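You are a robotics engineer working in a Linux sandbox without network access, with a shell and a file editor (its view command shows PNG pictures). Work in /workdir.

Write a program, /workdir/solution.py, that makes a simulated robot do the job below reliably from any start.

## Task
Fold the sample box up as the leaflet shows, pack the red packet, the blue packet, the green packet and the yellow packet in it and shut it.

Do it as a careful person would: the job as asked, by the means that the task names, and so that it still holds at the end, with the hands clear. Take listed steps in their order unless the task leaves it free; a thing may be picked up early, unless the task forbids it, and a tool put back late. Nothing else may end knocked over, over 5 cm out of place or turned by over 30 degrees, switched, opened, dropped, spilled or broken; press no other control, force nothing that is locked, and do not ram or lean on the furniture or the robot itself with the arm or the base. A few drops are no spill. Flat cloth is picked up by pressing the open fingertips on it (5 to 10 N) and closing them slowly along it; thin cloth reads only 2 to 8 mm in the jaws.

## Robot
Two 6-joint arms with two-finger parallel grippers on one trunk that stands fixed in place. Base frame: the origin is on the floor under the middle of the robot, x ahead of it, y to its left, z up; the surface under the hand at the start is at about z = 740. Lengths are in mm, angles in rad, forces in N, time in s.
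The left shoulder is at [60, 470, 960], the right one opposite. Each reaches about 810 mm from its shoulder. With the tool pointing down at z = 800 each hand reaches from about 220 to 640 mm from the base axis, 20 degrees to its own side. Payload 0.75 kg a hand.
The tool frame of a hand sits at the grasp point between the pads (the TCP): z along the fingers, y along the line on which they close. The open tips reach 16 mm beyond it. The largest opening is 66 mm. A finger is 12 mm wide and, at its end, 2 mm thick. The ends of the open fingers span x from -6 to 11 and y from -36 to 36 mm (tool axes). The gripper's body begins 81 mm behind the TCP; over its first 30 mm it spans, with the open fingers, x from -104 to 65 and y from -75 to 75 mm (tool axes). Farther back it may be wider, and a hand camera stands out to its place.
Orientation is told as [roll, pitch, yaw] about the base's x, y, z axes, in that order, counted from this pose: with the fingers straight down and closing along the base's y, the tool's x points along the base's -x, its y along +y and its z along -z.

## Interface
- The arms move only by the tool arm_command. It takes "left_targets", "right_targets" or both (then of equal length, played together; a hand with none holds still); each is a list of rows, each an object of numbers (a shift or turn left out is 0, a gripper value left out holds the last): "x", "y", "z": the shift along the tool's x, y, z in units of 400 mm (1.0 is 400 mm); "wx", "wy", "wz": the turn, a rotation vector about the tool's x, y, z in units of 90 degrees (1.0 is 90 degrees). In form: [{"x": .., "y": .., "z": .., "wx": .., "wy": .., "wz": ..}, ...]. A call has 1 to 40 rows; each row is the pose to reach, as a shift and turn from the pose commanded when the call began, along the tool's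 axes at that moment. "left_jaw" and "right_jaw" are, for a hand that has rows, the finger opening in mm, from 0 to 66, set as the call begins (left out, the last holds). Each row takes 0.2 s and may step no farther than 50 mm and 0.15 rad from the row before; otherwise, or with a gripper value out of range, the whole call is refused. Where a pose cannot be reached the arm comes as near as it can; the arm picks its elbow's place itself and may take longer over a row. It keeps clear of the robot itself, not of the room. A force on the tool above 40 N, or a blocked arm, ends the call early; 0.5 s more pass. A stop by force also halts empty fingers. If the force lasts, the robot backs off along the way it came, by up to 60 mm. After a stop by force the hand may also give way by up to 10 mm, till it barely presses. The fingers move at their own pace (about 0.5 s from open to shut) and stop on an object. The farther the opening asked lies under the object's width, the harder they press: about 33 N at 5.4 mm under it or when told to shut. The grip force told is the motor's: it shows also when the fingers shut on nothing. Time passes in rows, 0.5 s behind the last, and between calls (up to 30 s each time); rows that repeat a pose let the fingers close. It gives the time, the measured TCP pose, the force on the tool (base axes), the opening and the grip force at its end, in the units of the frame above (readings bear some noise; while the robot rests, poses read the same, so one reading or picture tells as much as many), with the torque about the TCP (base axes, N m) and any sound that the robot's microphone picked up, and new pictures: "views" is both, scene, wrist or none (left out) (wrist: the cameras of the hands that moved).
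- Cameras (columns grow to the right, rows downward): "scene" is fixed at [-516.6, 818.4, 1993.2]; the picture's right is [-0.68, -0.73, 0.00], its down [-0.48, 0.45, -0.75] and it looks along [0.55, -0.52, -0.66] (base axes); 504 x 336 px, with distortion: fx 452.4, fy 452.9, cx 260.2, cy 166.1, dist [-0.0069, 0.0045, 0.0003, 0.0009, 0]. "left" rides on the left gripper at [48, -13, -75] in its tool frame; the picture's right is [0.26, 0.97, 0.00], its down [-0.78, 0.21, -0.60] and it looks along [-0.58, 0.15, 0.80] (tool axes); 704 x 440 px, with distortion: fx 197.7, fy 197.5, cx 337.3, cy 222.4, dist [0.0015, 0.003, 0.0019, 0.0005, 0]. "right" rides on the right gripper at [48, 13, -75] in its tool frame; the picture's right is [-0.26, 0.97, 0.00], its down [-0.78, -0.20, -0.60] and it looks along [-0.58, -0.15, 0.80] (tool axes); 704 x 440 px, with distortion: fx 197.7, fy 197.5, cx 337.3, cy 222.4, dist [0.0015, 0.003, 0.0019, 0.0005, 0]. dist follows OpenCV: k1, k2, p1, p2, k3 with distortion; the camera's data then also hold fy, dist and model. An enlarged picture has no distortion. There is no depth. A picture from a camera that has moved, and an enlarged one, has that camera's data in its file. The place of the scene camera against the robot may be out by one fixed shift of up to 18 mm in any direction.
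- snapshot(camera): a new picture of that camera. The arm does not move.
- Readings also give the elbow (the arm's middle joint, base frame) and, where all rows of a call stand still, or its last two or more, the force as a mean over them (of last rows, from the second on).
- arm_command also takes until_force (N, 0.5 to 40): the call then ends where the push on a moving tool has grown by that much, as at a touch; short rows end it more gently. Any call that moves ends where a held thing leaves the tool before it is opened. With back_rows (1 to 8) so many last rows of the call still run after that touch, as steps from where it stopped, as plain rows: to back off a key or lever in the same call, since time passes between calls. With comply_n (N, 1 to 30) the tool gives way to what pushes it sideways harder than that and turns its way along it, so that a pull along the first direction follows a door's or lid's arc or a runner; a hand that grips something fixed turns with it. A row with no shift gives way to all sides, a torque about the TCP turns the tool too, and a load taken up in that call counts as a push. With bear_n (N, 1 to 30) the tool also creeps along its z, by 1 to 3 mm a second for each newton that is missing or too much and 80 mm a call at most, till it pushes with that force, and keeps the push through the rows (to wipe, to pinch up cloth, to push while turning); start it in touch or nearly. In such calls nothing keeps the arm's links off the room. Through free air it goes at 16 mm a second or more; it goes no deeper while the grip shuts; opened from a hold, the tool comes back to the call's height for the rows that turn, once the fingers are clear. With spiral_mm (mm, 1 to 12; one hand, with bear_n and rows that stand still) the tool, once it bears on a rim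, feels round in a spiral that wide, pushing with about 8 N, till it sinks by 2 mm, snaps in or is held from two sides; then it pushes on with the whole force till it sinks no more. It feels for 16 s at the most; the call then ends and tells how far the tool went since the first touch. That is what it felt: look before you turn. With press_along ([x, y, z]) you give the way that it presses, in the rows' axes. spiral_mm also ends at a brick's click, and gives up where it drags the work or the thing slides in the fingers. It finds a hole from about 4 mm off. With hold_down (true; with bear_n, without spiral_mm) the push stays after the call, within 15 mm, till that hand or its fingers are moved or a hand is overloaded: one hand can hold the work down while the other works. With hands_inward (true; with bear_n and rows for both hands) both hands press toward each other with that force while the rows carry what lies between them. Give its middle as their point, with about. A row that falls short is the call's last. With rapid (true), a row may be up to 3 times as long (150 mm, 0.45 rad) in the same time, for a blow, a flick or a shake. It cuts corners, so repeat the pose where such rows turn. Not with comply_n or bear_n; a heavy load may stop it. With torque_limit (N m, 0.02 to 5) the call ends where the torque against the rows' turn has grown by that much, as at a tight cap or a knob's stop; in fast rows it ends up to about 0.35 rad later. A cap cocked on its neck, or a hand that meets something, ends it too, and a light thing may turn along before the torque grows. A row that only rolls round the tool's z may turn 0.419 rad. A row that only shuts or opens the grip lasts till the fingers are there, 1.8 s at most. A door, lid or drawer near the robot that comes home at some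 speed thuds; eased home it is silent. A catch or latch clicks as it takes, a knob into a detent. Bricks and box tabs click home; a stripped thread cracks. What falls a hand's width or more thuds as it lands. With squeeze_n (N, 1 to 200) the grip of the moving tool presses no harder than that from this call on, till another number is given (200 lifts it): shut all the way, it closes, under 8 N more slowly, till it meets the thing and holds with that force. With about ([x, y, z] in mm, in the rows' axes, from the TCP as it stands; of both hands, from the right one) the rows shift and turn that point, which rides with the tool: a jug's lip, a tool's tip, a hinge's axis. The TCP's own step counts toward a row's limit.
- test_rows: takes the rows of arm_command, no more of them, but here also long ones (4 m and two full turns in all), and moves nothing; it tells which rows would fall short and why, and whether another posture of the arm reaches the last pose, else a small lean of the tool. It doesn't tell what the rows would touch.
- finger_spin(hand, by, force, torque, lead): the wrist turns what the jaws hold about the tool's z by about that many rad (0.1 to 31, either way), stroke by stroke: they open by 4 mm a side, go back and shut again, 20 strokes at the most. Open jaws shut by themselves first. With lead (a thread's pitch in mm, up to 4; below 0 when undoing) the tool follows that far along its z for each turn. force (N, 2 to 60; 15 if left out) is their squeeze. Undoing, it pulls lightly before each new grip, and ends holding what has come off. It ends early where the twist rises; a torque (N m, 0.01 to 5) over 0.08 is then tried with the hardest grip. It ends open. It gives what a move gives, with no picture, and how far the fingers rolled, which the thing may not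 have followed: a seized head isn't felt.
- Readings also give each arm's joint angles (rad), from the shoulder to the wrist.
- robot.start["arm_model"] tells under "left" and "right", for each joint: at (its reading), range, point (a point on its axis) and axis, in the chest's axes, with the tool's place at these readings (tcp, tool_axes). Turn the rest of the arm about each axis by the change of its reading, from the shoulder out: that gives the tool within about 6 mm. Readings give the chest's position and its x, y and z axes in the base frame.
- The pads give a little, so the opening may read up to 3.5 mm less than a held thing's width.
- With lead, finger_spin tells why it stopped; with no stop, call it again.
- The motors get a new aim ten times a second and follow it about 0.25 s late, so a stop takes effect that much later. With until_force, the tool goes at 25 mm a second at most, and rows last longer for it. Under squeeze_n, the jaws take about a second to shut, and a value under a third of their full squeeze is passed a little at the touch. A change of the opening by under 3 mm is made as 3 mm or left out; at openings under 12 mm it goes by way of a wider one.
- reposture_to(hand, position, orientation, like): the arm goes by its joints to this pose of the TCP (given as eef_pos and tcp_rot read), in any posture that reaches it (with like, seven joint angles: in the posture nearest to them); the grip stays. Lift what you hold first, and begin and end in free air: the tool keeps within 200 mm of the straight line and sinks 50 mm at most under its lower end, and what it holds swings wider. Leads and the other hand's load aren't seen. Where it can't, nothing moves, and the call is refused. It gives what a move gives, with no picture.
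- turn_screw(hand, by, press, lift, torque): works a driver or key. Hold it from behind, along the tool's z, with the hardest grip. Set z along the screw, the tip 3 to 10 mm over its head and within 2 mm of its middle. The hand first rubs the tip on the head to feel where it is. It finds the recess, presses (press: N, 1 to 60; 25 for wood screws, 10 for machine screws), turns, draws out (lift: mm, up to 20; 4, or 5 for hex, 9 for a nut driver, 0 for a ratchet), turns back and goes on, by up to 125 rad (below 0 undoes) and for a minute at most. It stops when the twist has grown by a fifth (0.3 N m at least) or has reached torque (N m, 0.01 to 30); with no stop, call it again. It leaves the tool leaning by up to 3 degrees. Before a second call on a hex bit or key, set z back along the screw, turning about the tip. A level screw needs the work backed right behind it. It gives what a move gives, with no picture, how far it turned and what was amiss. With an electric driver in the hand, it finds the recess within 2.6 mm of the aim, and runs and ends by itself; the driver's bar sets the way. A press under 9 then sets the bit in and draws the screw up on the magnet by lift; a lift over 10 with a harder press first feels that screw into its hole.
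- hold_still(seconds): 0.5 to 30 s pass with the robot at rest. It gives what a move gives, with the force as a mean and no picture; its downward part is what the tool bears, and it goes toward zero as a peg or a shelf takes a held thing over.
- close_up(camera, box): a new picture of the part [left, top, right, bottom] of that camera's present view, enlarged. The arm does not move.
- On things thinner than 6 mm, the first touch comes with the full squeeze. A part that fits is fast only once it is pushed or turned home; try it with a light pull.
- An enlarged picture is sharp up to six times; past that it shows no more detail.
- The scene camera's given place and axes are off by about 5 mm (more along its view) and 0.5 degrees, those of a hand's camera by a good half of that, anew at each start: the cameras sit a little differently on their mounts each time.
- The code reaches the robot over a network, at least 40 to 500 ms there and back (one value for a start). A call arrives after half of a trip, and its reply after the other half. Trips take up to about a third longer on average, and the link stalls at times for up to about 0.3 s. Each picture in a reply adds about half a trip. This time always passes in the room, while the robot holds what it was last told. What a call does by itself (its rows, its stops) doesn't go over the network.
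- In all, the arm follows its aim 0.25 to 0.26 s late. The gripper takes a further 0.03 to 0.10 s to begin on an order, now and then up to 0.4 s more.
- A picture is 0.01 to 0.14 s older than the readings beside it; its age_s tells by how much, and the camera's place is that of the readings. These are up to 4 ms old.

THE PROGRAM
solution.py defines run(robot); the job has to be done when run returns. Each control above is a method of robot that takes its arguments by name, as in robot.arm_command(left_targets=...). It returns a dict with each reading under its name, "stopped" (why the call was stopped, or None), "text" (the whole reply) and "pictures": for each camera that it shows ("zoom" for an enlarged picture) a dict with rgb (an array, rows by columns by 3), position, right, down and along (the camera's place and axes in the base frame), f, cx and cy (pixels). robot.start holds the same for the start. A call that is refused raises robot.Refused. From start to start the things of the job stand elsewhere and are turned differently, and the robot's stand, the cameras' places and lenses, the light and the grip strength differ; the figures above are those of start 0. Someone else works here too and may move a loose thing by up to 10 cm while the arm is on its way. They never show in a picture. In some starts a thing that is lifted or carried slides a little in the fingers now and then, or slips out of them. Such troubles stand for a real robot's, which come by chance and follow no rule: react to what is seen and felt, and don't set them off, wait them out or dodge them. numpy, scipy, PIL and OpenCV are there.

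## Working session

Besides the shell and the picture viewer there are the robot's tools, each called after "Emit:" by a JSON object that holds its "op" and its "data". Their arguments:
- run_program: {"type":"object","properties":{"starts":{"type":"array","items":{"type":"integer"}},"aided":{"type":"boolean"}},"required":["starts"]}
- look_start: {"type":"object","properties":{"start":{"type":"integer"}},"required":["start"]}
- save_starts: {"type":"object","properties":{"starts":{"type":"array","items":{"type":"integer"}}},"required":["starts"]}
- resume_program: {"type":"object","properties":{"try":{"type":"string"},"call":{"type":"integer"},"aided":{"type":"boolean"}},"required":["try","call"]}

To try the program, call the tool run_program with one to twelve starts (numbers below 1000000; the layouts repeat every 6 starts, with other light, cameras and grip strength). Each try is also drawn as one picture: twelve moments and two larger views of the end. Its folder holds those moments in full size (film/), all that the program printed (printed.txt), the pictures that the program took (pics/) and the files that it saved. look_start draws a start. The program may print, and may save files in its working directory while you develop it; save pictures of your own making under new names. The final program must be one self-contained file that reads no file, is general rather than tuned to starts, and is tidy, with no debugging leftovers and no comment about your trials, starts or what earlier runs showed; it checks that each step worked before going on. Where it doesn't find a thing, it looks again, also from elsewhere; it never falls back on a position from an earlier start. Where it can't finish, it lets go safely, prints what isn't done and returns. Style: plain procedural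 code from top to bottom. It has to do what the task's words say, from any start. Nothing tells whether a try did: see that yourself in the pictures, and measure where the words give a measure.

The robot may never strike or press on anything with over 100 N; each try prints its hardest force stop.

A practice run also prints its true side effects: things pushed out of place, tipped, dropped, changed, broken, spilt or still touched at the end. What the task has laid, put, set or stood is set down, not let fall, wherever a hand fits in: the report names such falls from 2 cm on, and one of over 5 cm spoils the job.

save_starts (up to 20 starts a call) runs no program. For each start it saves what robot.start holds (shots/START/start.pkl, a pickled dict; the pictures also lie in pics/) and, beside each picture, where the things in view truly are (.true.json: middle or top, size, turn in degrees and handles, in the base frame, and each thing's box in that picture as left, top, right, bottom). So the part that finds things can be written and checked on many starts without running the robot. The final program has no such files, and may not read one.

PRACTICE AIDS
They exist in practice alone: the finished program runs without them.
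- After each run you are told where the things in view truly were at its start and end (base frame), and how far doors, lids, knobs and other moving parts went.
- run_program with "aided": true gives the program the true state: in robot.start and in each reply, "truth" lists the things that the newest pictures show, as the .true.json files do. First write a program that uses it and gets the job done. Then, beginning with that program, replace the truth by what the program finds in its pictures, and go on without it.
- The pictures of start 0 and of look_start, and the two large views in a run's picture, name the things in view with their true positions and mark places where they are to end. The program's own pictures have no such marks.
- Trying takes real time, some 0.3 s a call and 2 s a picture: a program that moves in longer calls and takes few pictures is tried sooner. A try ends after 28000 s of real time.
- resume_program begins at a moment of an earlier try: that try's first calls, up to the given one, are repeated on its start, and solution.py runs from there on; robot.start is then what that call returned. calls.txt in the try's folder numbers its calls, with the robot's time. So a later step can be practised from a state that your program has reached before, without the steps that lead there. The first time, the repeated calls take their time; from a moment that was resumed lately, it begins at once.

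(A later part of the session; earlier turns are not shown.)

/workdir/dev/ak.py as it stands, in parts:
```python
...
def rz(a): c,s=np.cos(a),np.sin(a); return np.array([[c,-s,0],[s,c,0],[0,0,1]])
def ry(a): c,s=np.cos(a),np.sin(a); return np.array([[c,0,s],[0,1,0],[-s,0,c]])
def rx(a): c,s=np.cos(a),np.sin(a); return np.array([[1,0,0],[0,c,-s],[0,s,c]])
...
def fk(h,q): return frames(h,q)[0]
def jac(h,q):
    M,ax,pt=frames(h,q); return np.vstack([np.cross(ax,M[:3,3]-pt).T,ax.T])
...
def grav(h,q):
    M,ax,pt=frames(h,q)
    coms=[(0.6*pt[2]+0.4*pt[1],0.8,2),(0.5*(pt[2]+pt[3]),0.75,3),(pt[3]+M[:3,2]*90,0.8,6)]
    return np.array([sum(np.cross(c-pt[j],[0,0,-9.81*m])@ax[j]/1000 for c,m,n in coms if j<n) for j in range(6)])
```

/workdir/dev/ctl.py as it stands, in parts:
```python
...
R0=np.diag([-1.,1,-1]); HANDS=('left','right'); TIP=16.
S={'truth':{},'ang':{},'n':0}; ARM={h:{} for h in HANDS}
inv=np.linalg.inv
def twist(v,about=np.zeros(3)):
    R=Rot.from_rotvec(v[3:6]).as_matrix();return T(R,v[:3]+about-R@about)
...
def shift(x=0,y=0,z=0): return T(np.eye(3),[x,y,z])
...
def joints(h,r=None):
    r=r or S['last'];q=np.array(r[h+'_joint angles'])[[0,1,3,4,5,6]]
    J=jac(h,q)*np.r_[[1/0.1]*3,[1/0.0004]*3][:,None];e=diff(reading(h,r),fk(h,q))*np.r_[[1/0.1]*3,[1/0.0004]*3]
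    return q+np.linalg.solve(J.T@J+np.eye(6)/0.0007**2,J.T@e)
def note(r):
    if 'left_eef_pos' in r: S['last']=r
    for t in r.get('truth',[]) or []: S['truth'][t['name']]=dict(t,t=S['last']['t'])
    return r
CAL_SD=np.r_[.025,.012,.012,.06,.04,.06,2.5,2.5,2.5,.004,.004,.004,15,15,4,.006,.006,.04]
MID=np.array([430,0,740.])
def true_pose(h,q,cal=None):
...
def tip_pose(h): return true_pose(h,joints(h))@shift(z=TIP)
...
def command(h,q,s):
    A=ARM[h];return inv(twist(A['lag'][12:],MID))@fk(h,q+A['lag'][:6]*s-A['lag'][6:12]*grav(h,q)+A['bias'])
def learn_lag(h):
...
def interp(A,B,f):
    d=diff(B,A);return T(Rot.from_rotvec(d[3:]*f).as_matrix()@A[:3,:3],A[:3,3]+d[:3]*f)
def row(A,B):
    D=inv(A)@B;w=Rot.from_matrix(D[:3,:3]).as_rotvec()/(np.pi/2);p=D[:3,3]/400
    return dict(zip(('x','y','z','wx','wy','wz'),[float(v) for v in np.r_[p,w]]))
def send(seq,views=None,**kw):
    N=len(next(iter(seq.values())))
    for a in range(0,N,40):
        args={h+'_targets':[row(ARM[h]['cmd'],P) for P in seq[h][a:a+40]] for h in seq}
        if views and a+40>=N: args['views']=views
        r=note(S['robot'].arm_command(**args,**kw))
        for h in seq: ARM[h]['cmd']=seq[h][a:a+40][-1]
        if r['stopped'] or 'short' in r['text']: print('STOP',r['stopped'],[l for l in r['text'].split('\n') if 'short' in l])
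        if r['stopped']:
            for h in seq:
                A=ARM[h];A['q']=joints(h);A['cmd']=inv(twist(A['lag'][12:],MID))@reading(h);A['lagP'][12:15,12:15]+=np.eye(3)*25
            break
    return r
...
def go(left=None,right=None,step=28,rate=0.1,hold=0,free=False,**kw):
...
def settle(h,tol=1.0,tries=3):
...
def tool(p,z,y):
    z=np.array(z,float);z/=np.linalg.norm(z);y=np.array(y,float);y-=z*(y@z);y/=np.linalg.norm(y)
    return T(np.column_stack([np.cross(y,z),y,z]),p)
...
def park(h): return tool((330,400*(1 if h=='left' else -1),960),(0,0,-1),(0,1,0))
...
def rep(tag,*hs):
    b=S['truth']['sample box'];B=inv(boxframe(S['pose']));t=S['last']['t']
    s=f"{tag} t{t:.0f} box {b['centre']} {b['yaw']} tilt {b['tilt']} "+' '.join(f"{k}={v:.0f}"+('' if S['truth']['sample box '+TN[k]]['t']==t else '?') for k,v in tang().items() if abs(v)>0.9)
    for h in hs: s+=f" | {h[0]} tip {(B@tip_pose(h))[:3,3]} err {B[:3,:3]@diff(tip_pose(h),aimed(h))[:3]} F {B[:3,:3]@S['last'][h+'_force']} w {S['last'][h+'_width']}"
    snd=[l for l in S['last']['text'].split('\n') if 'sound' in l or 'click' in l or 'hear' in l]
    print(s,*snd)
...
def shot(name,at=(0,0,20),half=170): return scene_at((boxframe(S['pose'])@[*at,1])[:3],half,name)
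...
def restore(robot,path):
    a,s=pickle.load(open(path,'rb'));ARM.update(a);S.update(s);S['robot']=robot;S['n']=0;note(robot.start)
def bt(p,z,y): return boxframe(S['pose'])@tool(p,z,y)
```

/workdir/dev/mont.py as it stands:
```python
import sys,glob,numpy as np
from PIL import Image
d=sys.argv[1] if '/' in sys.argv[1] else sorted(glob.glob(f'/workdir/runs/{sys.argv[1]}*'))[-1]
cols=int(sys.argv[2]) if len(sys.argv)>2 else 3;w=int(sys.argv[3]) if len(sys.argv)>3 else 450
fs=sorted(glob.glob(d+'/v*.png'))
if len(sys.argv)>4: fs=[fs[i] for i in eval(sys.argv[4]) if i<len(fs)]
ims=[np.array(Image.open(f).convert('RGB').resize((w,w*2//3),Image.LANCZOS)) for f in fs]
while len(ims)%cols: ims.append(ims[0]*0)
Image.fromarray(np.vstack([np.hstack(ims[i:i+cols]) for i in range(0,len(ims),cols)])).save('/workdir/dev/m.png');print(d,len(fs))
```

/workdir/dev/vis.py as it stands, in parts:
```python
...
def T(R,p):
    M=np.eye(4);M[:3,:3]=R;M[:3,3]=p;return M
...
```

Emit:
{"op": "run_program", "data": {"starts": [11], "aided": true}}

```text
start 11: the program ran to its end; ended at 137 s after 50 calls; force stops 0; side effects: sample box is still touched; picture: runs/007_start11/film.png
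truly, at the start (base frame, mm): sample box middle [434.0, 31.0, 741.0], turned 5.0 degrees; red packet middle [390.0, -234.0, 753.0], turned 2.0 degrees; sample box inside top [434.0, 33.0, 743.0], turned 5.0 degrees; blue packet middle [394.0, -327.0, 753.0], turned -23.0 degrees; green packet middle [519.0, -279.0, 753.0], turned 6.0 degrees; yellow packet middle [525.0, -378.0, 753.0], turned 19.0 degrees; sample box left side middle [308.0, 20.0, 741.0], turned to 0.0 degrees (shut 90.0, open 0.0); sample box left back ear middle [298.0, 126.0, 741.0], turned to 0.0 degrees (shut 90.0, open 0.0); sample box left front ear middle [317.0, -87.0, 741.0], turned to -0.0 degrees (shut 90.0, open 0.0); sample box back wall middle [424.0, 137.0, 741.0], turned to -0.0 degrees (shut 90.0, open 0.0); sample box front wall middle [443.0, -75.0, 741.0], turned to -0.0 degrees (shut 90.0, open 0.0); sample box wall top middle [446.0, -104.0, 741.0], turned to -0.0 degrees (shut 90.0, open 0.0); sample box inner wall middle [448.0, -131.0, 741.0], turned to -0.0 degrees (shut 90.0, open 0.0); sample box right side middle [560.0, 42.0, 741.0], turned to 0.0 degrees (shut 90.0, open 0.0); sample box left lid wing middle [299.0, 232.0, 741.0], turned to 0.0 degrees (shut 90.0, open 0.0); sample box lid middle [415.0, 239.0, 741.0], turned to 0.0 degrees (shut 90.0, open 0.0)
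truly, at the end (base frame, mm): sample box middle [443.0, 21.0, 741.0], turned 5.0 degrees; red packet middle [390.0, -234.0, 753.0], turned 2.0 degrees; sample box inside top [443.0, 23.0, 743.0], turned 5.0 degrees; blue packet middle [394.0, -327.0, 753.0], turned -23.0 degrees; green packet middle [519.0, -279.0, 753.0], turned 6.0 degrees; yellow packet middle [525.0, -378.0, 753.0], turned 19.0 degrees; sample box back wall middle [433.0, 128.0, 742.0], turned to 0.0 degrees (shut 90.0, open 0.0); sample box left back ear middle [308.0, 116.0, 742.0], turned to 0.0 degrees (shut 90.0, open 0.0); sample box left side middle [317.0, 10.0, 742.0], turned to 0.0 degrees (shut 90.0, open 0.0); sample box lid middle [424.0, 229.0, 742.0], turned to -0.0 degrees (shut 90.0, open 0.0); sample box front wall middle [453.0, -85.0, 742.0], turned to 0.0 degrees (shut 90.0, open 0.0); sample box left lid wing middle [308.0, 221.0, 742.0], turned to 0.0 degrees (shut 90.0, open 0.0); sample box right back ear middle [559.0, 139.0, 742.0], turned to 0.0 degrees (shut 90.0, open 0.0); sample box right side middle [569.0, 33.0, 742.0], turned to 0.0 degrees (shut 90.0, open 0.0); sample box left front ear middle [327.0, -97.0, 742.0], turned to -0.0 degrees (shut 90.0, open 0.0); sample box wall top middle [456.0, -113.0, 742.0], turned to -0.0 degrees (shut 90.0, open 0.0)
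truly, parts that move: sample box left side turns from 90 (shut) to 0 (open) degrees: 0 at the start, 0 to 0 on the way, 0 at the end; sample box left back ear turns from 90 (shut) to 0 (open) degrees: 0 at the start, 0 to 0 on the way, 0 at the end; sample box left front ear turns from 90 (shut) to 0 (open) degrees: -0 at the start, -0 to -0 on the way, -0 at the end; sample box back wall turns from 90 (shut) to 0 (open) degrees: -0 at the start, -0 to -0 on the way, 0 at the end; sample box front wall turns from 90 (shut) to 0 (open) degrees: -0 at the start, -0 to -0 on the way, 0 at the end; sample box wall top turns from 90 (shut) to 0 (open) degrees: -0 at the start, -0 to -0 on the way, -0 at the end; sample box inner wall turns from 90 (shut) to 0 (open) degrees: -0 at the start, -0 to -0 on the way, -0 at the end; sample box right side turns from 90 (shut) to 0 (open) degrees: 0 at the start, 0 to 0 on the way, 0 at the end
7] F [-6.   8.  20.4] w 0.0
STOP None ["right hand out of reach, approached as far as the arm can: row 2 (row 2: the arm would meet the robot's body; short by 14.0 mm and 0.0 rad)"]
STOP None ["right hand out of reach, approached as far as the arm can: row 1 (row 1: the arm would meet the robot's body; short by 42.0 mm and 0.035 rad)"]
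STOP None ["right hand out of reach, approached as far as the arm can: row 1 (row 1: the arm would meet the robot's body; short by 41.0 mm and 0.035 rad)"]
STOP None ["right hand out of reach, approached as far as the arm can: row 1 (row 1: the arm would meet the robot's body; short by 44.0 mm and 0.052 rad)"]
2
R above t77 box [441.0, 23.0, 741.0] 5.0 tilt 0  | r tip [-164.   -35.3   46.9] err [ 1.  -0.3 36.9] F [0.6 2.2 1.8] w 0.0
down t78 box [441.0, 23.0, 741.0] 5.0 tilt 0  | r tip [-159.7  -30.2   52.4] err [ 5.3  4.8 55.4] F [-0.7 -4.5  0.8] w 0.0
touch t80 box [441.0, 23.0, 741.0] 5.0 tilt 0  | r tip [-140.8  -27.6   66.1] err [10.2  7.4 69.1] F [-0.7 -1.  -3.2] w 0.0
arc 8 t82 box [441.0, 23.0, 741.0] 5.0 tilt 0  | r tip [-134.9  -26.5   92.4] err [16.8  8.5 87.6] F [ 0.7  1.1 -2. ] w 0.0
arc 16 t83 box [441.0, 23.0, 741.0] 5.0 tilt 0  | r tip [-130.8  -22.9  108.6] err [19.2 12.1 97.3] F [-0.2  0.3 -2.3] w 0.0
arc 25 t84 box [441.0, 23.0, 741.0] 5.0 tilt 0  | r tip [-125.5  -18.5  126.8] err [ 21.5  16.5 108.5] F [ 0.3 -0.4 -2.9] w 0.0
arc 35 t85 box [442.0, 23.0, 741.0] 5.0 tilt 0  | r tip [-119.5  -15.6  142.6] err [ 21.2  19.4 118.5] F [-0.2 -1.3 -3.3] w 0.0
arc 50 t86 box [442.0, 23.0, 741.0] 5.0 tilt 0  | r tip [-109.1  -15.5  158. ] err [ 21.2  19.5 128.1] F [-0.5  0.2 -3.1] w 0.0
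arc 65 t88 box [442.0, 23.0, 741.0] 5.0 tilt 0  | r tip [-98.7 -19.2 165. ] err [ 20.9  15.8 132.5] F [-2.3 -4.1 -1.7] w 0.0
arc 80 t89 box [442.0, 23.0, 741.0] 5.0 tilt 0  | r tip [-89.7 -20.3 172.5] err [ 20.4  14.7 137. ] F [-2.  -3.6 -1.1] w 0.0
arc 95 t90 box [442.0, 23.0, 741.0] 5.0 tilt 0  | r tip [-80.1 -19.2 181.9] err [ 20.1  15.8 146. ] F [-3.7 -4.5  0. ] w 0.0
arc 110 t92 box [442.0, 22.0, 741.0] 5.0 tilt 0  | r tip [-70.2 -20.  182.6] err [ 20.3  15.  148.9] F [-2.8 -5.2 -0.3] w 0.0
arc 125 t93 box [442.0, 22.0, 741.0] 5.0 tilt 0  | r tip [-61.7 -19.5 181.1] err [ 20.   15.5 152. ] F [-3.7 -4.6 -0.5] w 0.0
release t96 box [442.0, 22.0, 741.0] 5.0 tilt 0  | r tip [-110.9  -16.8  198.7] err [ 19.1  18.2 153.7] F [2.5 5.1 0.3] w 0.0
10s t107 box [443.0, 22.0, 741.0] 5.0 tilt 0 
40s t137 box [443.0, 21.0, 741.0] 5.0 tilt 0
```

```bash
cd /workdir && cut -c1-260 runs/007_start11/printed.txt | head -46; python3 dev/mont.py 007 2 500 "[0,1]"
```

```text
cal left 425 0.96 [-0.5 -0.7  3.4] [-0.2  0.3 -0.1] [0.]
cal right 198 0.95 [-0.2 -1.6  1.7] [ 1.2 -0.8 -0.2] [0.]
   err [ 0.6 -0.8 -3. ]
cal left 363 0.99 [ 0.2 -0.   0.2] [ 0.1  0.  -0. ] [0.1 0.1]
   err [0.7 0.  1.4]
cal left 256 0.92 [-1.1 -0.6 -0. ] [ 0.1 -0.1  0.1] [0.1 0.3 0.1]
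   err [-0.7 -0.9 -0.7]
cal left 312 0.99 [ 0.2  0.6 -0.1] [-0.1 -0.  -0. ] [0.1 0.4 0.2 0.2]
   err [-0.7  0.6 -0.7]
cal left 216 0.97 [-0.3 -0.2 -0.9] [ 0.1 -0.   0.1] [0.2 0.4 0.2 0.4 0.5]
   err [-1.2 -0.9  1.1]
cal left 239 0.96 [-0.5 -0.5 -0.3] [ 0.1 -0.1  0.1] [0.2 0.3 0.3 0.3 0.7 0.3]
   err [-0.2 -1.7  0.7]
cal left 275 0.98 [ 0.3  0.5 -0.5] [0.1 0.1 0. ] [0.6 0.2 0.2 0.5 0.7 0.9 0.8]
left [-0.5  2.7 -6.7  6.1  2.8 -3.1] [-0.3  2.1 -2.1] [-0.2  0.2 -0.2] lag [ 4.7 13.1  8.6  2.5  2.   6.4  0.   2.7  2.8 15.   3.9  0. ] [-0.1  0.3 -3.3] [ 0.5  0.8 -3.6]
   err [-0.6  1.  -2.4]
cal right 266 0.95 [ 0.3  2.6 -0.9] [-0.1 -0.   0.1] [0.7 0.4]
   err [ 0.8 -0.2 -0.6]
cal right 334 0.95 [-1.5 -1.6 -1.1] [0.2 0.2 0.2] [1.  1.1 0.3]
   err [-0.2  0.5 -0.3]
cal right 209 0.97 [-0.   0.4  0.1] [-0.2  0.1  0. ] [1.3 1.  0.4 0.5]
   err [ 0.8 -0.5  0. ]
cal right 279 0.99 [-1.1  1.7  0.8] [-0.  -0.1 -0.1] [2.3 1.2 0.6 0.5 1.8]
   err [-0.5  1.   1.3]
cal right 368 0.99 [0.1 0.6 0.3] [-0.   0.1 -0.1] [2.8 1.2 0.9 0.5 1.9 0.7]
   err [-0.4  0.1 -0.9]
cal right 286 0.97 [0.1 0.3 0.2] [0.1 0.1 0. ] [2.8 1.2 1.6 0.7 1.7 0.6 0.6]
right [ -2.    0.1   0.   15.6 -15.   -1.1] [ 1.8 -0.1  0.5] [-1.4 -2.7  0.7] lag [ 3.5 12.5  8.2  2.2  2.1  6.4  0.   3.2  2.3 14.7  5.6 -0. ] [-0.8  0.2 -0. ] [ 1.5 -0.3  0.4]
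checkpoint cal t 56.4 call <function Robot.__getattr__.<locals>.call at 0x7f5e364bc2c0>
L above t60 box [434.0, 31.0, 741.0] 5.0 tilt 0  | l tip [-39.1  49.2  39.5] err [ 0.9 -0.8 -0.5] F [-1.8  3.8  1.5] w 0.0
2
settled t63 box [434.0, 31.0, 741.0] 5.0 tilt 0  | l tip [-39.8  49.5  39.2] err [ 0.2 -0.5 -0.8] F [-3.2  3.8  1.5] w 0.0
press 6 t65 box [434.0, 31.0, 741.0] 5.0 tilt 0  | l tip [-38.2  49.9   6.8] err [ 1.8 -0.1  0.8] F [-2.4  3.1  3.2] w 0.0
press 1.5 t66 box [435.0, 29.0, 741.0] 5.0 tilt 0  | l tip [-37.   48.5   6.8] err [ 3.  -1.5  5.3] F [-3.7  3.5  8.3] w 0.0
press -2 t67 box [437.0, 27.0, 741.0] 5.0 tilt 0  | l tip [-35.2  45.8   6.7] err [ 4.8 -4.2  8.7] F [-4.3  4.5 10.9] w 0.0
press -6 t68 box [438.0, 26.0, 741.0] 5.0 tilt 0  | l tip [-34.2  44.6   6.7] err [ 5.8 -5.4 12.7] F [-5.5  6.5 16.6] w 0.0
press -10 t69 box [440.0, 24.0, 741.0] 5.0 tilt 0  | l tip [-32.8  42.8   6.7] err [ 7.2 -7.2 16.7] F [-6.   8.  20.4] w 0.0
STOP None ["right hand out of reach, approached as far as the arm can: row 2 (row 2: the arm would meet the robot's body; short by 14.0 mm and 0.0 rad)"]
STOP None ["right hand out of reach, approached as far as the arm can: row 1 (row 1: the arm would meet the robot's body; short by 42.0 mm and 0.035 rad)"]
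STOP None ["right hand out of reach, approached as far as the arm can: row 1 (row 1: the arm would meet the robot's body; short by 41.0 mm and 0.035 rad)"]
STOP None ["right hand out of reach, approached as far as the arm can: row 1 (row 1: the arm would meet the robot's body; short by 44.0 mm and 0.052 rad)"]
2
R above t77 box [441.0, 23.0, 741.0] 5.0 tilt 0  | r tip [-164.   -35.3   46.9] err [ 1.  -0.3 36.9] F [0.6 2.2 1.8] w 0.0
down t78 box [441.0, 23.0, 741.0] 5.0 tilt 0  | r tip [-159.7  -30.2   52.4] err [ 5.3  4.8 55.4] F [-0.7 -4.5  0.8] w 0.0
touch t80 box [441.0, 23.0, 741.0] 5.0 tilt 0  | r tip [-140.8  -27.6   66.1] err [10.2  7.4 69.1] F [-0.7 -1.  -3.2] w 0.0
arc 8 t82 box [441.0, 23.0, 741.0] 5.0 tilt 0  | r tip [-134.9  -26.5   92.4] err [16.8  8.5 87.6] F [ 0.7  1.1 -2. ] w 0.0
/workdir/runs/007_start11 2
```

View /workdir/dev/m.png

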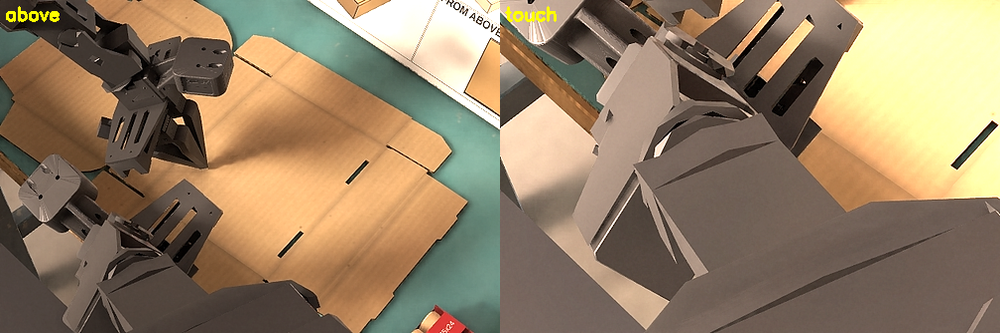

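```bash
cd /workdir && grep -n " 5[4-9]\.[0-9] s" runs/007_start11/calls.txt; python3 - <<'E'
import re
s=open('dev/ctl.py').read()
s=s.replace("""        if r['stopped']:
            for h in seq:""","""        if r['stopped'] or 'short' in r['text']:
            for h in seq:""")
open('dev/ctl.py','w').write(s)
E
cat > solution.py <<'E'
import sys; sys.path.insert(0,'/workdir/dev')
from ctl import *
def ask(h,M):
    r=S['robot'].test_rows(**{h+'_targets':[row(ARM[h]['cmd'],m@shift(z=-TIP)) for m in M]});return r['text']
def run(robot):
    restore(robot,'/workdir/runs/007_start11/ck_cal.pkl')
    log=[];h='left'
    for w in(0,66):
      for tx,ty in((0,0),(0,15),(0,30),(0,45),(0,-15),(0,-30),(0,-40),(20,0),(40,0),(-20,0),(-40,0)):
        if w==66 and (tx,ty) not in((0,0),(5,0),(20,0),(40,0),(-20,0),(0,30),(0,-30)): continue
        R=rz(np.radians(-35))@R0@rx(np.radians(tx))@ry(np.radians(ty))
        p=np.array([430,220,741.5+1.5]);low=min((R@[x,y,0])[2] for x in(-6,6) for y in(-w/2-2,w/2+2))
        P=lambda z:T(R,p+[0,0,z-low])
        try:
            go(left=P(25),left_jaw=w,free=True);go(left=P(8),step=6)
            for z in(0,-5,-10):
                go(left=P(z),step=4,hold=2)
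                M=tip_pose(h);log.append(dict(w=w,tx=tx,ty=ty,z=z,M=M,q=joints(h),qd=ARM[h]['q'].copy(),F=S['last']['left_force'],Tq=S['last']['left_torque']))
            print(w,tx,ty,'up in tool',M[2,:3].round(2)*100,'tip height',[round(l['M'][2,3]-743,1) for l in log[-3:]],'F',S['last']['left_force'])
            go(left=P(25),step=15)
        except RuntimeError as e: print(e)
    pickle.dump(log,open('log.pkl','wb'))
    go(left=park('left'))
    # keep-out of the platform
    for name,z,y in(('down y',(0,0,-1),(0,1,0)),('down x',(0,0,-1),(-1,0,0)),('lean20 x',(0.36,0,-1),(-1,0,0)),('lean20 y',(0.36,0,-1),(0,1,0)),('lean40 y',(0.84,0,-1),(0,1,0))):
        ms=[tool((450,-100,900),z,y),tool((450,-100,745),z,y),tool((100,-100,745),z,y)]
        print(name,ask('right',ms))
    for zz in(800,830,860,900):
        print(zz,ask('right',[tool((450,-100,zz),(0,0,-1),(0,1,0)),tool((0,-100,zz),(0,0,-1),(0,1,0))]))
E
```

```text
15:15 56.4 s arm_command
```

Emit:
{"op": "resume_program", "data": {"try": "runs/007_start11", "call": 15, "aided": true}}

```text
start 11: the program crashed; ended at 126 s after 49 calls; force stops 0; side effects: none; picture: runs/008_start11/film.png
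truly, at the start (base frame, mm): sample box middle [434.0, 31.0, 741.0], turned 5.0 degrees; red packet middle [390.0, -234.0, 753.0], turned 2.0 degrees; sample box inside top [434.0, 33.0, 743.0], turned 5.0 degrees; blue packet middle [394.0, -327.0, 753.0], turned -23.0 degrees; green packet middle [519.0, -279.0, 753.0], turned 6.0 degrees; yellow packet middle [525.0, -378.0, 753.0], turned 19.0 degrees; sample box left side middle [308.0, 20.0, 741.0], turned to 0.0 degrees (shut 90.0, open 0.0); sample box left back ear middle [298.0, 126.0, 741.0], turned to 0.0 degrees (shut 90.0, open 0.0); sample box left front ear middle [317.0, -87.0, 741.0], turned to -0.0 degrees (shut 90.0, open 0.0); sample box back wall middle [424.0, 137.0, 741.0], turned to -0.0 degrees (shut 90.0, open 0.0); sample box front wall middle [443.0, -75.0, 741.0], turned to -0.0 degrees (shut 90.0, open 0.0); sample box wall top middle [446.0, -104.0, 741.0], turned to -0.0 degrees (shut 90.0, open 0.0); sample box inner wall middle [448.0, -131.0, 741.0], turned to -0.0 degrees (shut 90.0, open 0.0); sample box right side middle [560.0, 42.0, 741.0], turned to 0.0 degrees (shut 90.0, open 0.0); sample box left lid wing middle [299.0, 232.0, 741.0], turned to 0.0 degrees (shut 90.0, open 0.0); sample box lid middle [415.0, 239.0, 741.0], turned to 0.0 degrees (shut 90.0, open 0.0)
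truly, at the end (base frame, mm): sample box middle [447.0, 22.0, 742.0], turned 5.0 degrees; red packet middle [390.0, -234.0, 753.0], turned 2.0 degrees; sample box inside top [446.0, 24.0, 743.0], turned 5.0 degrees; blue packet middle [394.0, -327.0, 753.0], turned -23.0 degrees; green packet middle [519.0, -279.0, 753.0], turned 6.0 degrees; yellow packet middle [525.0, -378.0, 753.0], turned 19.0 degrees; sample box lid middle [430.0, 230.0, 741.0], turned to 0.0 degrees (shut 90.0, open 0.0); sample box back wall middle [438.0, 129.0, 742.0], turned to -0.0 degrees (shut 90.0, open 0.0); sample box lid flap middle [422.0, 327.0, 742.0], turned to 0.0 degrees (shut 90.0, open 0.0); sample box right lid wing middle [545.0, 242.0, 742.0], turned to 0.1 degrees (shut 90.0, open 0.0); sample box left lid wing middle [313.0, 224.0, 742.0], turned to 0.1 degrees (shut 90.0, open 0.0); sample box right back ear middle [564.0, 138.0, 742.0], turned to 0.0 degrees (shut 90.0, open 0.0); sample box left back ear middle [312.0, 118.0, 742.0], turned to 0.0 degrees (shut 90.0, open 0.0); sample box right side middle [573.0, 33.0, 742.0], turned to 0.0 degrees (shut 90.0, open 0.0); sample box left side middle [320.0, 12.0, 742.0], turned to 0.0 degrees (shut 90.0, open 0.0); sample box front wall middle [455.0, -84.0, 742.0], turned to 0.0 degrees (shut 90.0, open 0.0)
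truly, parts that move: sample box left side turns from 90 (shut) to 0 (open) degrees: 0 at the start, 0 to 0 on the way, 0 at the end; sample box left back ear turns from 90 (shut) to 0 (open) degrees: 0 at the start, 0 to 0 on the way, 0 at the end; sample box left front ear turns from 90 (shut) to 0 (open) degrees: -0 at the start, -0 to -0 on the way, -0 at the end; sample box back wall turns from 90 (shut) to 0 (open) degrees: -0 at the start, -0 to -0 on the way, -0 at the end; sample box front wall turns from 90 (shut) to 0 (open) degrees: -0 at the start, -0 to -0 on the way, 0 at the end; sample box wall top turns from 90 (shut) to 0 (open) degrees: -0 at the start, -0 to -0 on the way, -0 at the end; sample box inner wall turns from 90 (shut) to 0 (open) degrees: -0 at the start, -0 to -0 on the way, -0 at the end; sample box right side turns from 90 (shut) to 0 (open) degrees: 0 at the start, 0 to 0 on the way, 0 at the end
t [np.float64(2.8), np.float64(2.8), np.float64(2.8)] F [-10.8, 7.2, 26.1]
0 0 -30 up in tool [-53.   1. -85.] tip height [np.float64(5.5), np.float64(5.0), np.float64(5.0)] F [-9.6, 5.9, 19.7]
STOP None ["left hand out of reach, approached as far as the arm can: row 2 (row 2: the arm can't take that pose from this posture; short by 11.0 mm and 0.0 rad)"]
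0 0 -40 up in tool [-68.  -0. -74.] tip height [np.float64(8.5), np.float64(7.0), np.float64(6.7)] F [-6.3, 4.2, 11.5]
STOP None ["left hand out of reach, approached as far as the arm can: row 2 (row 2: the arm can't take that pose from this posture; short by 7.0 mm and 0.087 rad)"]
STOP None ["left hand out of reach, approached as far as the arm can: row 1 (row 1: the arm can't take that pose from this posture; short by 6.0 mm and 0.07 rad)"]
STOP None ["left hand out of reach, approached as far as the arm can: row 1 (row 1: the arm can't take that pose from this posture; short by 5.0 mm and 0.052 rad)"]
STOP None ["left hand out of reach, approached as far as the arm can: row 1 (row 1: the arm can't take that pose from this posture; short by 4.0 mm and 0.035 rad)"]
0 20 0 up in tool [ -3. -34. -94.] tip height [np.float64(35.7), np.float64(37.8), np.float64(2.6)] F [-4.8, 1.7, 1.2]
0 40 0 up in tool [ -4. -64. -76.] tip height [np.float64(7.2), np.float64(2.1), np.float64(1.7)] F [-5.2, 3.0, 7.9]
out of reach left [430.  220.  768.9] [ 0.6  0.6  1.7 -3.1 -0.9  3.1]
out of reach left [430. 220. 769.] [ 0.6  0.6  1.7 -3.1 -0.9  3.1]
out of reach left [430.  220.  768.5] [ 0.6  0.6  1.7 -3.1 -0.9  3. ]
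out of reach left [430.  220.  769.6] [ 0.6  0.7  1.5 -3.1 -1.2  3. ]
Traceback (most recent call last):
  File "solution.py", line 15, in run
    go(left=P(25),left_jaw=w,free=True);go(left=P(8),step=6)
    ~~^^^^^^^^^^^^^^^^^^^^^^^^^^^^^^^^^
  File "/workdir/dev/ctl.py", line 90, in go
    r=send(seq,**kw)
  File "/workdir/dev/ctl.py", line 66, in send
    r=note(S['robot'].arm_command(**args,**kw))
           ~~~~~~~~~~~~~~~~~~~~~~^^^^^^^^^^^^^
Refused: row 1 steps farther than a row can; nothing moved
```

```bash
cd /workdir && head -7 runs/008_start11/printed.txt | sed 's/np.float64//g' | cut -c1-150; sed -i 's/p=np.array(\[430,220,741.5+1.5\])/p=np.array([420,40,741.5+1.5])/; s/rz(np.radians(-35))/rz(np.radians(-50))/; s/round(l\[.M.\]\[2,3\]-743,1)/float(round(l["M"][2,3]-743,1))/; s/((0,0),(0,15),(0,30),(0,45),(0,-15),(0,-30),(0,-40),(20,0),(40,0),(-20,0),(-40,0))/((0,0),(0,-15),(0,-35),(20,0),(40,0),(-20,0),(-40,0))/; s/(0,30),(0,-30)): continue/(0,-35)): continue/' solution.py
```

```text
0 0 0 up in tool [  -0.    0. -100.] tip height [(0.9), (0.8), (0.7)] F [-9.3, 7.5, 23.0]
0 0 15 up in tool [ 25.   0. -97.] tip height [(2.8), (1.4), (1.2)] F [-8.6, 7.0, 18.4]
0 0 30 up in tool [ 50.   0. -87.] tip height [(3.8), (2.1), (1.9)] F [-7.6, 6.4, 12.6]
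out of reach left [430.  220.  772.2] [ 0.6  1.3  0.5 -0.   2.2 -0. ]
0 0 -15 up in tool [-27.   0. -96.] tip height [(2.8), (2.8), (2.8)] F [-10.8, 7.2, 26.1]
0 0 -30 up in tool [-53.   1. -85.] tip height [(5.5), (5.0), (5.0)] F [-9.6, 5.9, 19.7]
STOP None ["left hand out of reach, approached as far as the arm can: row 2 (row 2: the arm can't take that pose from this posture; short by 11.0 mm a
```

Emit:
{"op": "resume_program", "data": {"try": "runs/007_start11", "call": 15, "aided": true}}

```text
start 11: the program ran to its end; ended at 167 s after 82 calls; force stops 0; side effects: none; picture: runs/009_start11/film.png
truly, at the start (base frame, mm): sample box middle [434.0, 31.0, 741.0], turned 5.0 degrees; red packet middle [390.0, -234.0, 753.0], turned 2.0 degrees; sample box inside top [434.0, 33.0, 743.0], turned 5.0 degrees; blue packet middle [394.0, -327.0, 753.0], turned -23.0 degrees; green packet middle [519.0, -279.0, 753.0], turned 6.0 degrees; yellow packet middle [525.0, -378.0, 753.0], turned 19.0 degrees; sample box left side middle [308.0, 20.0, 741.0], turned to 0.0 degrees (shut 90.0, open 0.0); sample box left back ear middle [298.0, 126.0, 741.0], turned to 0.0 degrees (shut 90.0, open 0.0); sample box left front ear middle [317.0, -87.0, 741.0], turned to -0.0 degrees (shut 90.0, open 0.0); sample box back wall middle [424.0, 137.0, 741.0], turned to -0.0 degrees (shut 90.0, open 0.0); sample box front wall middle [443.0, -75.0, 741.0], turned to -0.0 degrees (shut 90.0, open 0.0); sample box wall top middle [446.0, -104.0, 741.0], turned to -0.0 degrees (shut 90.0, open 0.0); sample box inner wall middle [448.0, -131.0, 741.0], turned to -0.0 degrees (shut 90.0, open 0.0); sample box right side middle [560.0, 42.0, 741.0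], turned to 0.0 degrees (shut 90.0, open 0.0); sample box left lid wing middle [299.0, 232.0, 741.0], turned to 0.0 degrees (shut 90.0, open 0.0); sample box lid middle [415.0, 239.0, 741.0], turned to 0.0 degrees (shut 90.0, open 0.0)
truly, at the end (base frame, mm): sample box middle [453.0, 7.0, 742.0], turned 5.0 degrees; red packet middle [390.0, -234.0, 753.0], turned 2.0 degrees; sample box inside top [453.0, 9.0, 743.0], turned 5.0 degrees; blue packet middle [394.0, -327.0, 753.0], turned -23.0 degrees; green packet middle [519.0, -279.0, 753.0], turned 6.0 degrees; yellow packet middle [525.0, -378.0, 753.0], turned 19.0 degrees; sample box lid flap middle [424.0, 311.0, 741.0], turned to 0.0 degrees (shut 90.0, open 0.0); sample box left lid wing middle [317.0, 206.0, 742.0], turned to 0.0 degrees (shut 90.0, open 0.0); sample box lid middle [433.0, 214.0, 741.0], turned to 0.0 degrees (shut 90.0, open 0.0); sample box right lid wing middle [548.0, 228.0, 742.0], turned to 0.0 degrees (shut 90.0, open 0.0); sample box inner wall middle [468.0, -155.0, 742.0], turned to -0.0 degrees (shut 90.0, open 0.0); sample box left front ear middle [337.0, -112.0, 742.0], turned to 0.0 degrees (shut 90.0, open 0.0); sample box left back ear middle [317.0, 101.0, 742.0], turned to 0.0 degrees (shut 90.0, open 0.0); sample box wall top middle [466.0, -128.0, 742.0], turned to 0.0 degrees (shut 90.0, open 0.0); sample box back wall middle [443.0, 113.0, 742.0], turned to -0.0 degrees (shut 90.0, open 0.0); sample box front wall middle [463.0, -99.0, 742.0], turned to 0.0 degrees (shut 90.0, open 0.0)
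truly, parts that move: sample box left side turns from 90 (shut) to 0 (open) degrees: 0 at the start, 0 to 0 on the way, 0 at the end; sample box left back ear turns from 90 (shut) to 0 (open) degrees: 0 at the start, 0 to 0 on the way, 0 at the end; sample box left front ear turns from 90 (shut) to 0 (open) degrees: -0 at the start, -0 to -0 on the way, 0 at the end; sample box back wall turns from 90 (shut) to 0 (open) degrees: -0 at the start, -0 to -0 on the way, -0 at the end; sample box front wall turns from 90 (shut) to 0 (open) degrees: -0 at the start, -0 to -0 on the way, 0 at the end; sample box wall top turns from 90 (shut) to 0 (open) degrees: -0 at the start, -0 to -0 on the way, 0 at the end; sample box inner wall turns from 90 (shut) to 0 (open) degrees: -0 at the start, -0 to -0 on the way, -0 at the end; sample box right side turns from 90 (shut) to 0 (open) degrees: 0 at the start, 0 to 0 on the way, 0 at the end
0 0 0 up in tool [  -1.   -0. -100.] tip height [1.5, 1.5, 1.5] F [-6.6, 9.5, 14.5]
0 0 -15 up in tool [-28.   0. -96.] tip height [3.4, 3.5, 3.5] F [-6.2, 8.2, 15.0]
0 0 -35 up in tool [-60.   1. -80.] tip height [6.6, 6.5, 6.6] F [-4.3, 5.3, 11.6]
0 20 0 up in tool [ -2. -35. -94.] tip height [3.5, 1.8, 1.7] F [-6.5, 5.4, 10.1]
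0 40 0 up in tool [ -2. -65. -76.] tip height [3.9, 2.0, 1.9] F [-8.0, 6.9, 10.7]
0 -20 0 up in tool [ -1.  35. -94.] tip height [2.7, 1.6, 1.5] F [-4.8, 6.9, 11.4]
0 -40 0 up in tool [ -2.  65. -76.] tip height [3.7, 1.9, 1.7] F [-5.5, 8.0, 9.2]
66 0 0 up in tool [  -0.   -0. -100.] tip height [1.3, 1.5, 1.3] F [-6.7, 7.3, 14.1]
66 0 -35 up in tool [-60.   0. -80.] tip height [6.6, 6.3, 6.5] F [-5.2, 5.1, 12.4]
66 20 0 up in tool [ -0. -34. -94.] tip height [13.2, 13.0, 12.8] F [-7.0, 8.8, 13.4]
66 40 0 up in tool [ -1. -65. -76.] tip height [24.1, 23.7, 23.8] F [-7.0, 8.0, 10.6]
66 -20 0 up in tool [ -1.  35. -94.] tip height [13.5, 13.6, 13.3] F [-4.8, 6.0, 14.6]
down y right hand would fall short: row 3 (row 3: the arm would meet the robot's body; short by 137.0 mm and 0.0 rad; no clear posture reaches the last pose from here)
down x right hand would fall short: row 3 (row 3: the arm would meet the robot's body; short by 153.0 mm and 0.0 rad; no clear posture reaches the last pose from here)
lean20 x right hand would fall short: row 3 (row 3: the arm would meet the robot's body; short by 187.0 mm and 0.0 rad; no clear posture reaches the last pose from here)
lean20 y right hand would fall short: row 3 (row 3: the arm would meet the robot's body; short by 173.0 mm and 0.0 rad; no clear posture reaches the last pose from here)
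lean40 y right hand would fall short: row 3 (row 3: the arm would meet the robot's body; short by 193.0 mm and 0.0 rad; no clear posture reaches the last pose from here)
800 right hand would fall short: row 2 (row 2: the arm would meet the robot's body; short by 194.0 mm and 0.0 rad; no clear posture reaches the last pose from here)
830 right hand would fall short: row 2 (row 2: the arm would meet the robot's body; short by 190.0 mm and 0.0 rad; no clear posture reaches the last pose from here)
860 every row is in reach
900 every row is in reach
```

```bash
cd /workdir && cut -c1-250 runs/009_start11/printed.txt | head -40
```

```text
0 0 0 up in tool [  -1.   -0. -100.] tip height [1.5, 1.5, 1.5] F [-6.6, 9.5, 14.5]
0 0 -15 up in tool [-28.   0. -96.] tip height [3.4, 3.5, 3.5] F [-6.2, 8.2, 15.0]
0 0 -35 up in tool [-60.   1. -80.] tip height [6.6, 6.5, 6.6] F [-4.3, 5.3, 11.6]
0 20 0 up in tool [ -2. -35. -94.] tip height [3.5, 1.8, 1.7] F [-6.5, 5.4, 10.1]
0 40 0 up in tool [ -2. -65. -76.] tip height [3.9, 2.0, 1.9] F [-8.0, 6.9, 10.7]
0 -20 0 up in tool [ -1.  35. -94.] tip height [2.7, 1.6, 1.5] F [-4.8, 6.9, 11.4]
0 -40 0 up in tool [ -2.  65. -76.] tip height [3.7, 1.9, 1.7] F [-5.5, 8.0, 9.2]
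66 0 0 up in tool [  -0.   -0. -100.] tip height [1.3, 1.5, 1.3] F [-6.7, 7.3, 14.1]
66 0 -35 up in tool [-60.   0. -80.] tip height [6.6, 6.3, 6.5] F [-5.2, 5.1, 12.4]
66 20 0 up in tool [ -0. -34. -94.] tip height [13.2, 13.0, 12.8] F [-7.0, 8.8, 13.4]
66 40 0 up in tool [ -1. -65. -76.] tip height [24.1, 23.7, 23.8] F [-7.0, 8.0, 10.6]
66 -20 0 up in tool [ -1.  35. -94.] tip height [13.5, 13.6, 13.3] F [-4.8, 6.0, 14.6]
down y right hand would fall short: row 3 (row 3: the arm would meet the robot's body; short by 137.0 mm and 0.0 rad; no clear posture reaches the last pose from here)
down x right hand would fall short: row 3 (row 3: the arm would meet the robot's body; short by 153.0 mm and 0.0 rad; no clear posture reaches the last pose from here)
lean20 x right hand would fall short: row 3 (row 3: the arm would meet the robot's body; short by 187.0 mm and 0.0 rad; no clear posture reaches the last pose from here)
lean20 y right hand would fall short: row 3 (row 3: the arm would meet the robot's body; short by 173.0 mm and 0.0 rad; no clear posture reaches the last pose from here)
lean40 y right hand would fall short: row 3 (row 3: the arm would meet the robot's body; short by 193.0 mm and 0.0 rad; no clear posture reaches the last pose from here)
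800 right hand would fall short: row 2 (row 2: the arm would meet the robot's body; short by 194.0 mm and 0.0 rad; no clear posture reaches the last pose from here)
830 right hand would fall short: row 2 (row 2: the arm would meet the robot's body; short by 190.0 mm and 0.0 rad; no clear posture reaches the last pose from here)
860 every row is in reach
900 every row is in reach
```

```bash
cd /workdir
python3 - <<'E'
import sys,pickle;sys.path.insert(0,'/workdir/dev')
from ctl import *
np.set_printoptions(precision=2)
L=pickle.load(open('runs/009_start11/log.pkl','rb'))
A=[];B=[];W=[];JJ=[]
for i in range(0,len(L),3):
    a,b=L[i+1],L[i+2];J=jac('left',b['q']);J[:3]/=1000
    dq=(b['qd']-b['q'])-(a['qd']-a['q']);w=np.r_[b['F'],b['Tq']]-np.r_[a['F'],a['Tq']]
    print(b['w'],b['tx'],b['ty'],'dq',(dq*1000).round(0),'dW',w,'tau',-J.T@w,'slide',b['M'][:3,3]-a['M'][:3,3])
    A.append(b['qd']-b['q']);W.append(np.r_[b['F'],b['Tq']]);JJ.append(J)
    A.append(a['qd']-a['q']);W.append(np.r_[a['F'],a['Tq']]);JJ.append(J)
A=np.array(A);W=np.array(W)
tau=np.array([-J.T@w for J,w in zip(JJ,W)])
for j in range(6): print(j,np.polyfit(A[:,j],tau[:,j],1),np.corrcoef(A[:,j],tau[:,j])[0,1])
E
```

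```text
0 0 0 dq [ 1.  3. 11. -1. -8.  1.] dW [-1.6   3.7   4.   -0.06 -0.08 -0.04] tau [ 0.61  1.58  0.    0.25 -0.67  0.04] slide [ 1.93 -1.93  0.07]
0 0 -15 dq [ 0.  5.  7. -0.  1. -1.] dW [-1.3   0.9   3.5   0.02  0.02 -0.02] tau [-0.25  1.63  0.48 -0.04 -0.13  0.02] slide [ 2.61 -3.07  0.02]
0 0 -35 dq [-0.  6.  4.  7.  3. -7.] dW [-0.8   0.1   3.7   0.   -0.02 -0.01] tau [-0.32  1.97  0.96  0.01  0.36  0.02] slide [ 2.21 -2.63  0.1 ]
0 20 0 dq [ 2.  9. -1. -3. -8. -0.] dW [-4.5   3.2   5.3   0.    0.02 -0.03] tau [-0.79  1.85 -0.23 -0.32 -1.21  0.02] slide [ 0.06  0.03 -0.14]
0 40 0 dq [ 2. 10. -5. -6. -3.  3.] dW [-0.9   1.5   5.8   0.06  0.08 -0.04] tau [ 0.13  2.76  0.92 -0.48 -0.7  -0.03] slide [ 0.53 -0.59 -0.07]
0 -20 0 dq [-0.  7.  3.  2. -7.  2.] dW [-1.6   2.5   5.9   0.09  0.    0.11] tau [ 0.31  2.64  0.63  0.3  -0.79 -0.08] slide [ 0.87 -0.81 -0.05]
0 -40 0 dq [-1. 10. -4.  3. -3.  0.] dW [-1.2  -0.9   3.7   0.06  0.05  0.09] tau [-0.76  2.02  0.92  0.18 -0.22 -0.02] slide [ 0.37 -0.42 -0.12]
66 0 0 dq [ 1.  4.  9. -2. -6.  3.] dW [-0.1  -0.1   2.8   0.29 -0.16  0.17] tau [ 0.09  1.46  0.66  0.2  -0.12 -0.17] slide [ 1.73 -1.95 -0.21]
66 0 -35 dq [ 0.  7.  4. -0.  2.  1.] dW [-1.3   0.8   3.8  -0.09  0.1  -0.08] tau [-0.35  1.84  0.65 -0.04  0.22 -0.02] slide [ 2.19 -2.45  0.17]
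66 20 0 dq [ 0.  6.  4. -1. -9. -4.] dW [-1.2   2.4   3.7   0.2   0.04  0.04] tau [ 0.41  1.42  0.09  0.1  -0.66 -0.1 ] slide [ 0.37 -0.58 -0.16]
66 40 0 dq [ 3.  8. -2. -8. -5.  4.] dW [0.6  2.9  4.5  0.13 0.03 0.04] tau [ 1.37  2.15  0.73 -0.   -0.46 -0.11] slide [ 0.73 -0.31  0.05]
66 -20 0 dq [-0.  8.  1. -0.  2.  2.] dW [ 0.5  -2.5   2.9   0.08  0.14  0.01] tau [-0.67  1.92  1.35  0.02  0.32  0.04] slide [ 1.06 -2.3  -0.28]
0 [-132.81   -0.07] -0.555145952780814
1 [268.46   0.64] 0.8755734060608783
2 [1.18 0.06] 0.013248671350578334
3 [12.   -0.05] 0.5586654198786184
4 [90.92 -0.94] 0.5950557455518797
5 [ 0.89 -0.02] 0.07001494977590968
```

```bash
cd /workdir && python3 - <<'E'
s=open('dev/ctl.py').read()
s=s.replace("""    A=ARM[h];return inv(twist(A['lag'][12:],MID))@fk(h,q+A['lag'][:6]*s-A['lag'][6:12]*grav(h,q)+A['bias'])""",
"""    A=ARM[h];J=jac(h,q);tau=(J[:3]+np.cross(J[3:].T,fk(h,q)[:3,2]*TIP).T).T@A.get('push',np.zeros(3))/1000
    return inv(twist(A['lag'][12:],MID))@fk(h,q+A['lag'][:6]*s-A['lag'][6:12]*grav(h,q)+A['bias']+tau/STIFF)""")
s=s.replace("MID=np.array","STIFF=np.array([200,320,280,60,120,30.])\nMID=np.array")
s+='''
def press(h,F,rows=2):
    A=ARM[h];A['push']=np.array(F,float);tau=jac(h,A['q'])[:3].T@A['push']/1000
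    A['s']=np.where(np.abs(tau)>0.3,np.sign(tau),A['s'])
    return send({h:[command(h,A['q'],A['s'])]*rows})
def finger(p,z,y,side,w=66):
    """tip pose that puts the inner edge of one fingertip at p"""
    return bt(p,z,y)@shift(-3.3,-side*(w/2+0.3),-1)
'''
open('dev/ctl.py','w').write(s)
E
cat > solution.py <<'E'
import sys; sys.path.insert(0,'/workdir/dev')
from ctl import *
def run(robot):
    restore(robot,'/workdir/runs/007_start11/ck_cal.pkl')
    H=lambda z:bt((0,60,z),(0,-0.5,-1),(1,0,0))
    go(left=H(40),free=True,hold=1);go(left=H(4),step=8,hold=1);rep('L','left')
    press('left',(0,0,-6));rep('press','left')
    P=lambda x,z:finger((x,-40,z),(0.2,0.45,-1),(-1,0,0),1)
    go(right=P(-157,60),free=True);go(right=P(-157,10),step=15,free=True);settle('right');rep('R above','right')
    go(right=P(-157,0),step=5,hold=1);rep('down','right')
    go(right=P(-149,0),step=3,hold=1);rep('touch','right');shot('touch',(-130,0,10),110)
    for th in(8,16,25,35,50,65,80,95):
        r=np.interp(th,[0,25,65],[47,47,38]);t=np.radians(th)
        go(right=P(-101.5-r*np.cos(t)-1.5*np.sin(t),r*np.sin(t)),step=4);rep(f'arc {th}','right')
        if th in(25,80): shot(th,(-110,0,20),110)
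    go(right=P(-130,35),step=6);rep('release','right');shot('rel')
    note(robot.hold_still(seconds=5));rep('5s')
    for th in(80,95,110,125):
        r=38;t=np.radians(th)
        go(right=P(-101.5-r*np.cos(t)-1.5*np.sin(t),r*np.sin(t)),step=4);rep(f'arc {th}','right')
    go(right=P(-130,35),step=6);rep('release','right');shot('rel')
    note(robot.hold_still(seconds=10));rep('10s')
    note(robot.hold_still(seconds=30));rep('40s','left')
E
```

```text
(no output)
```

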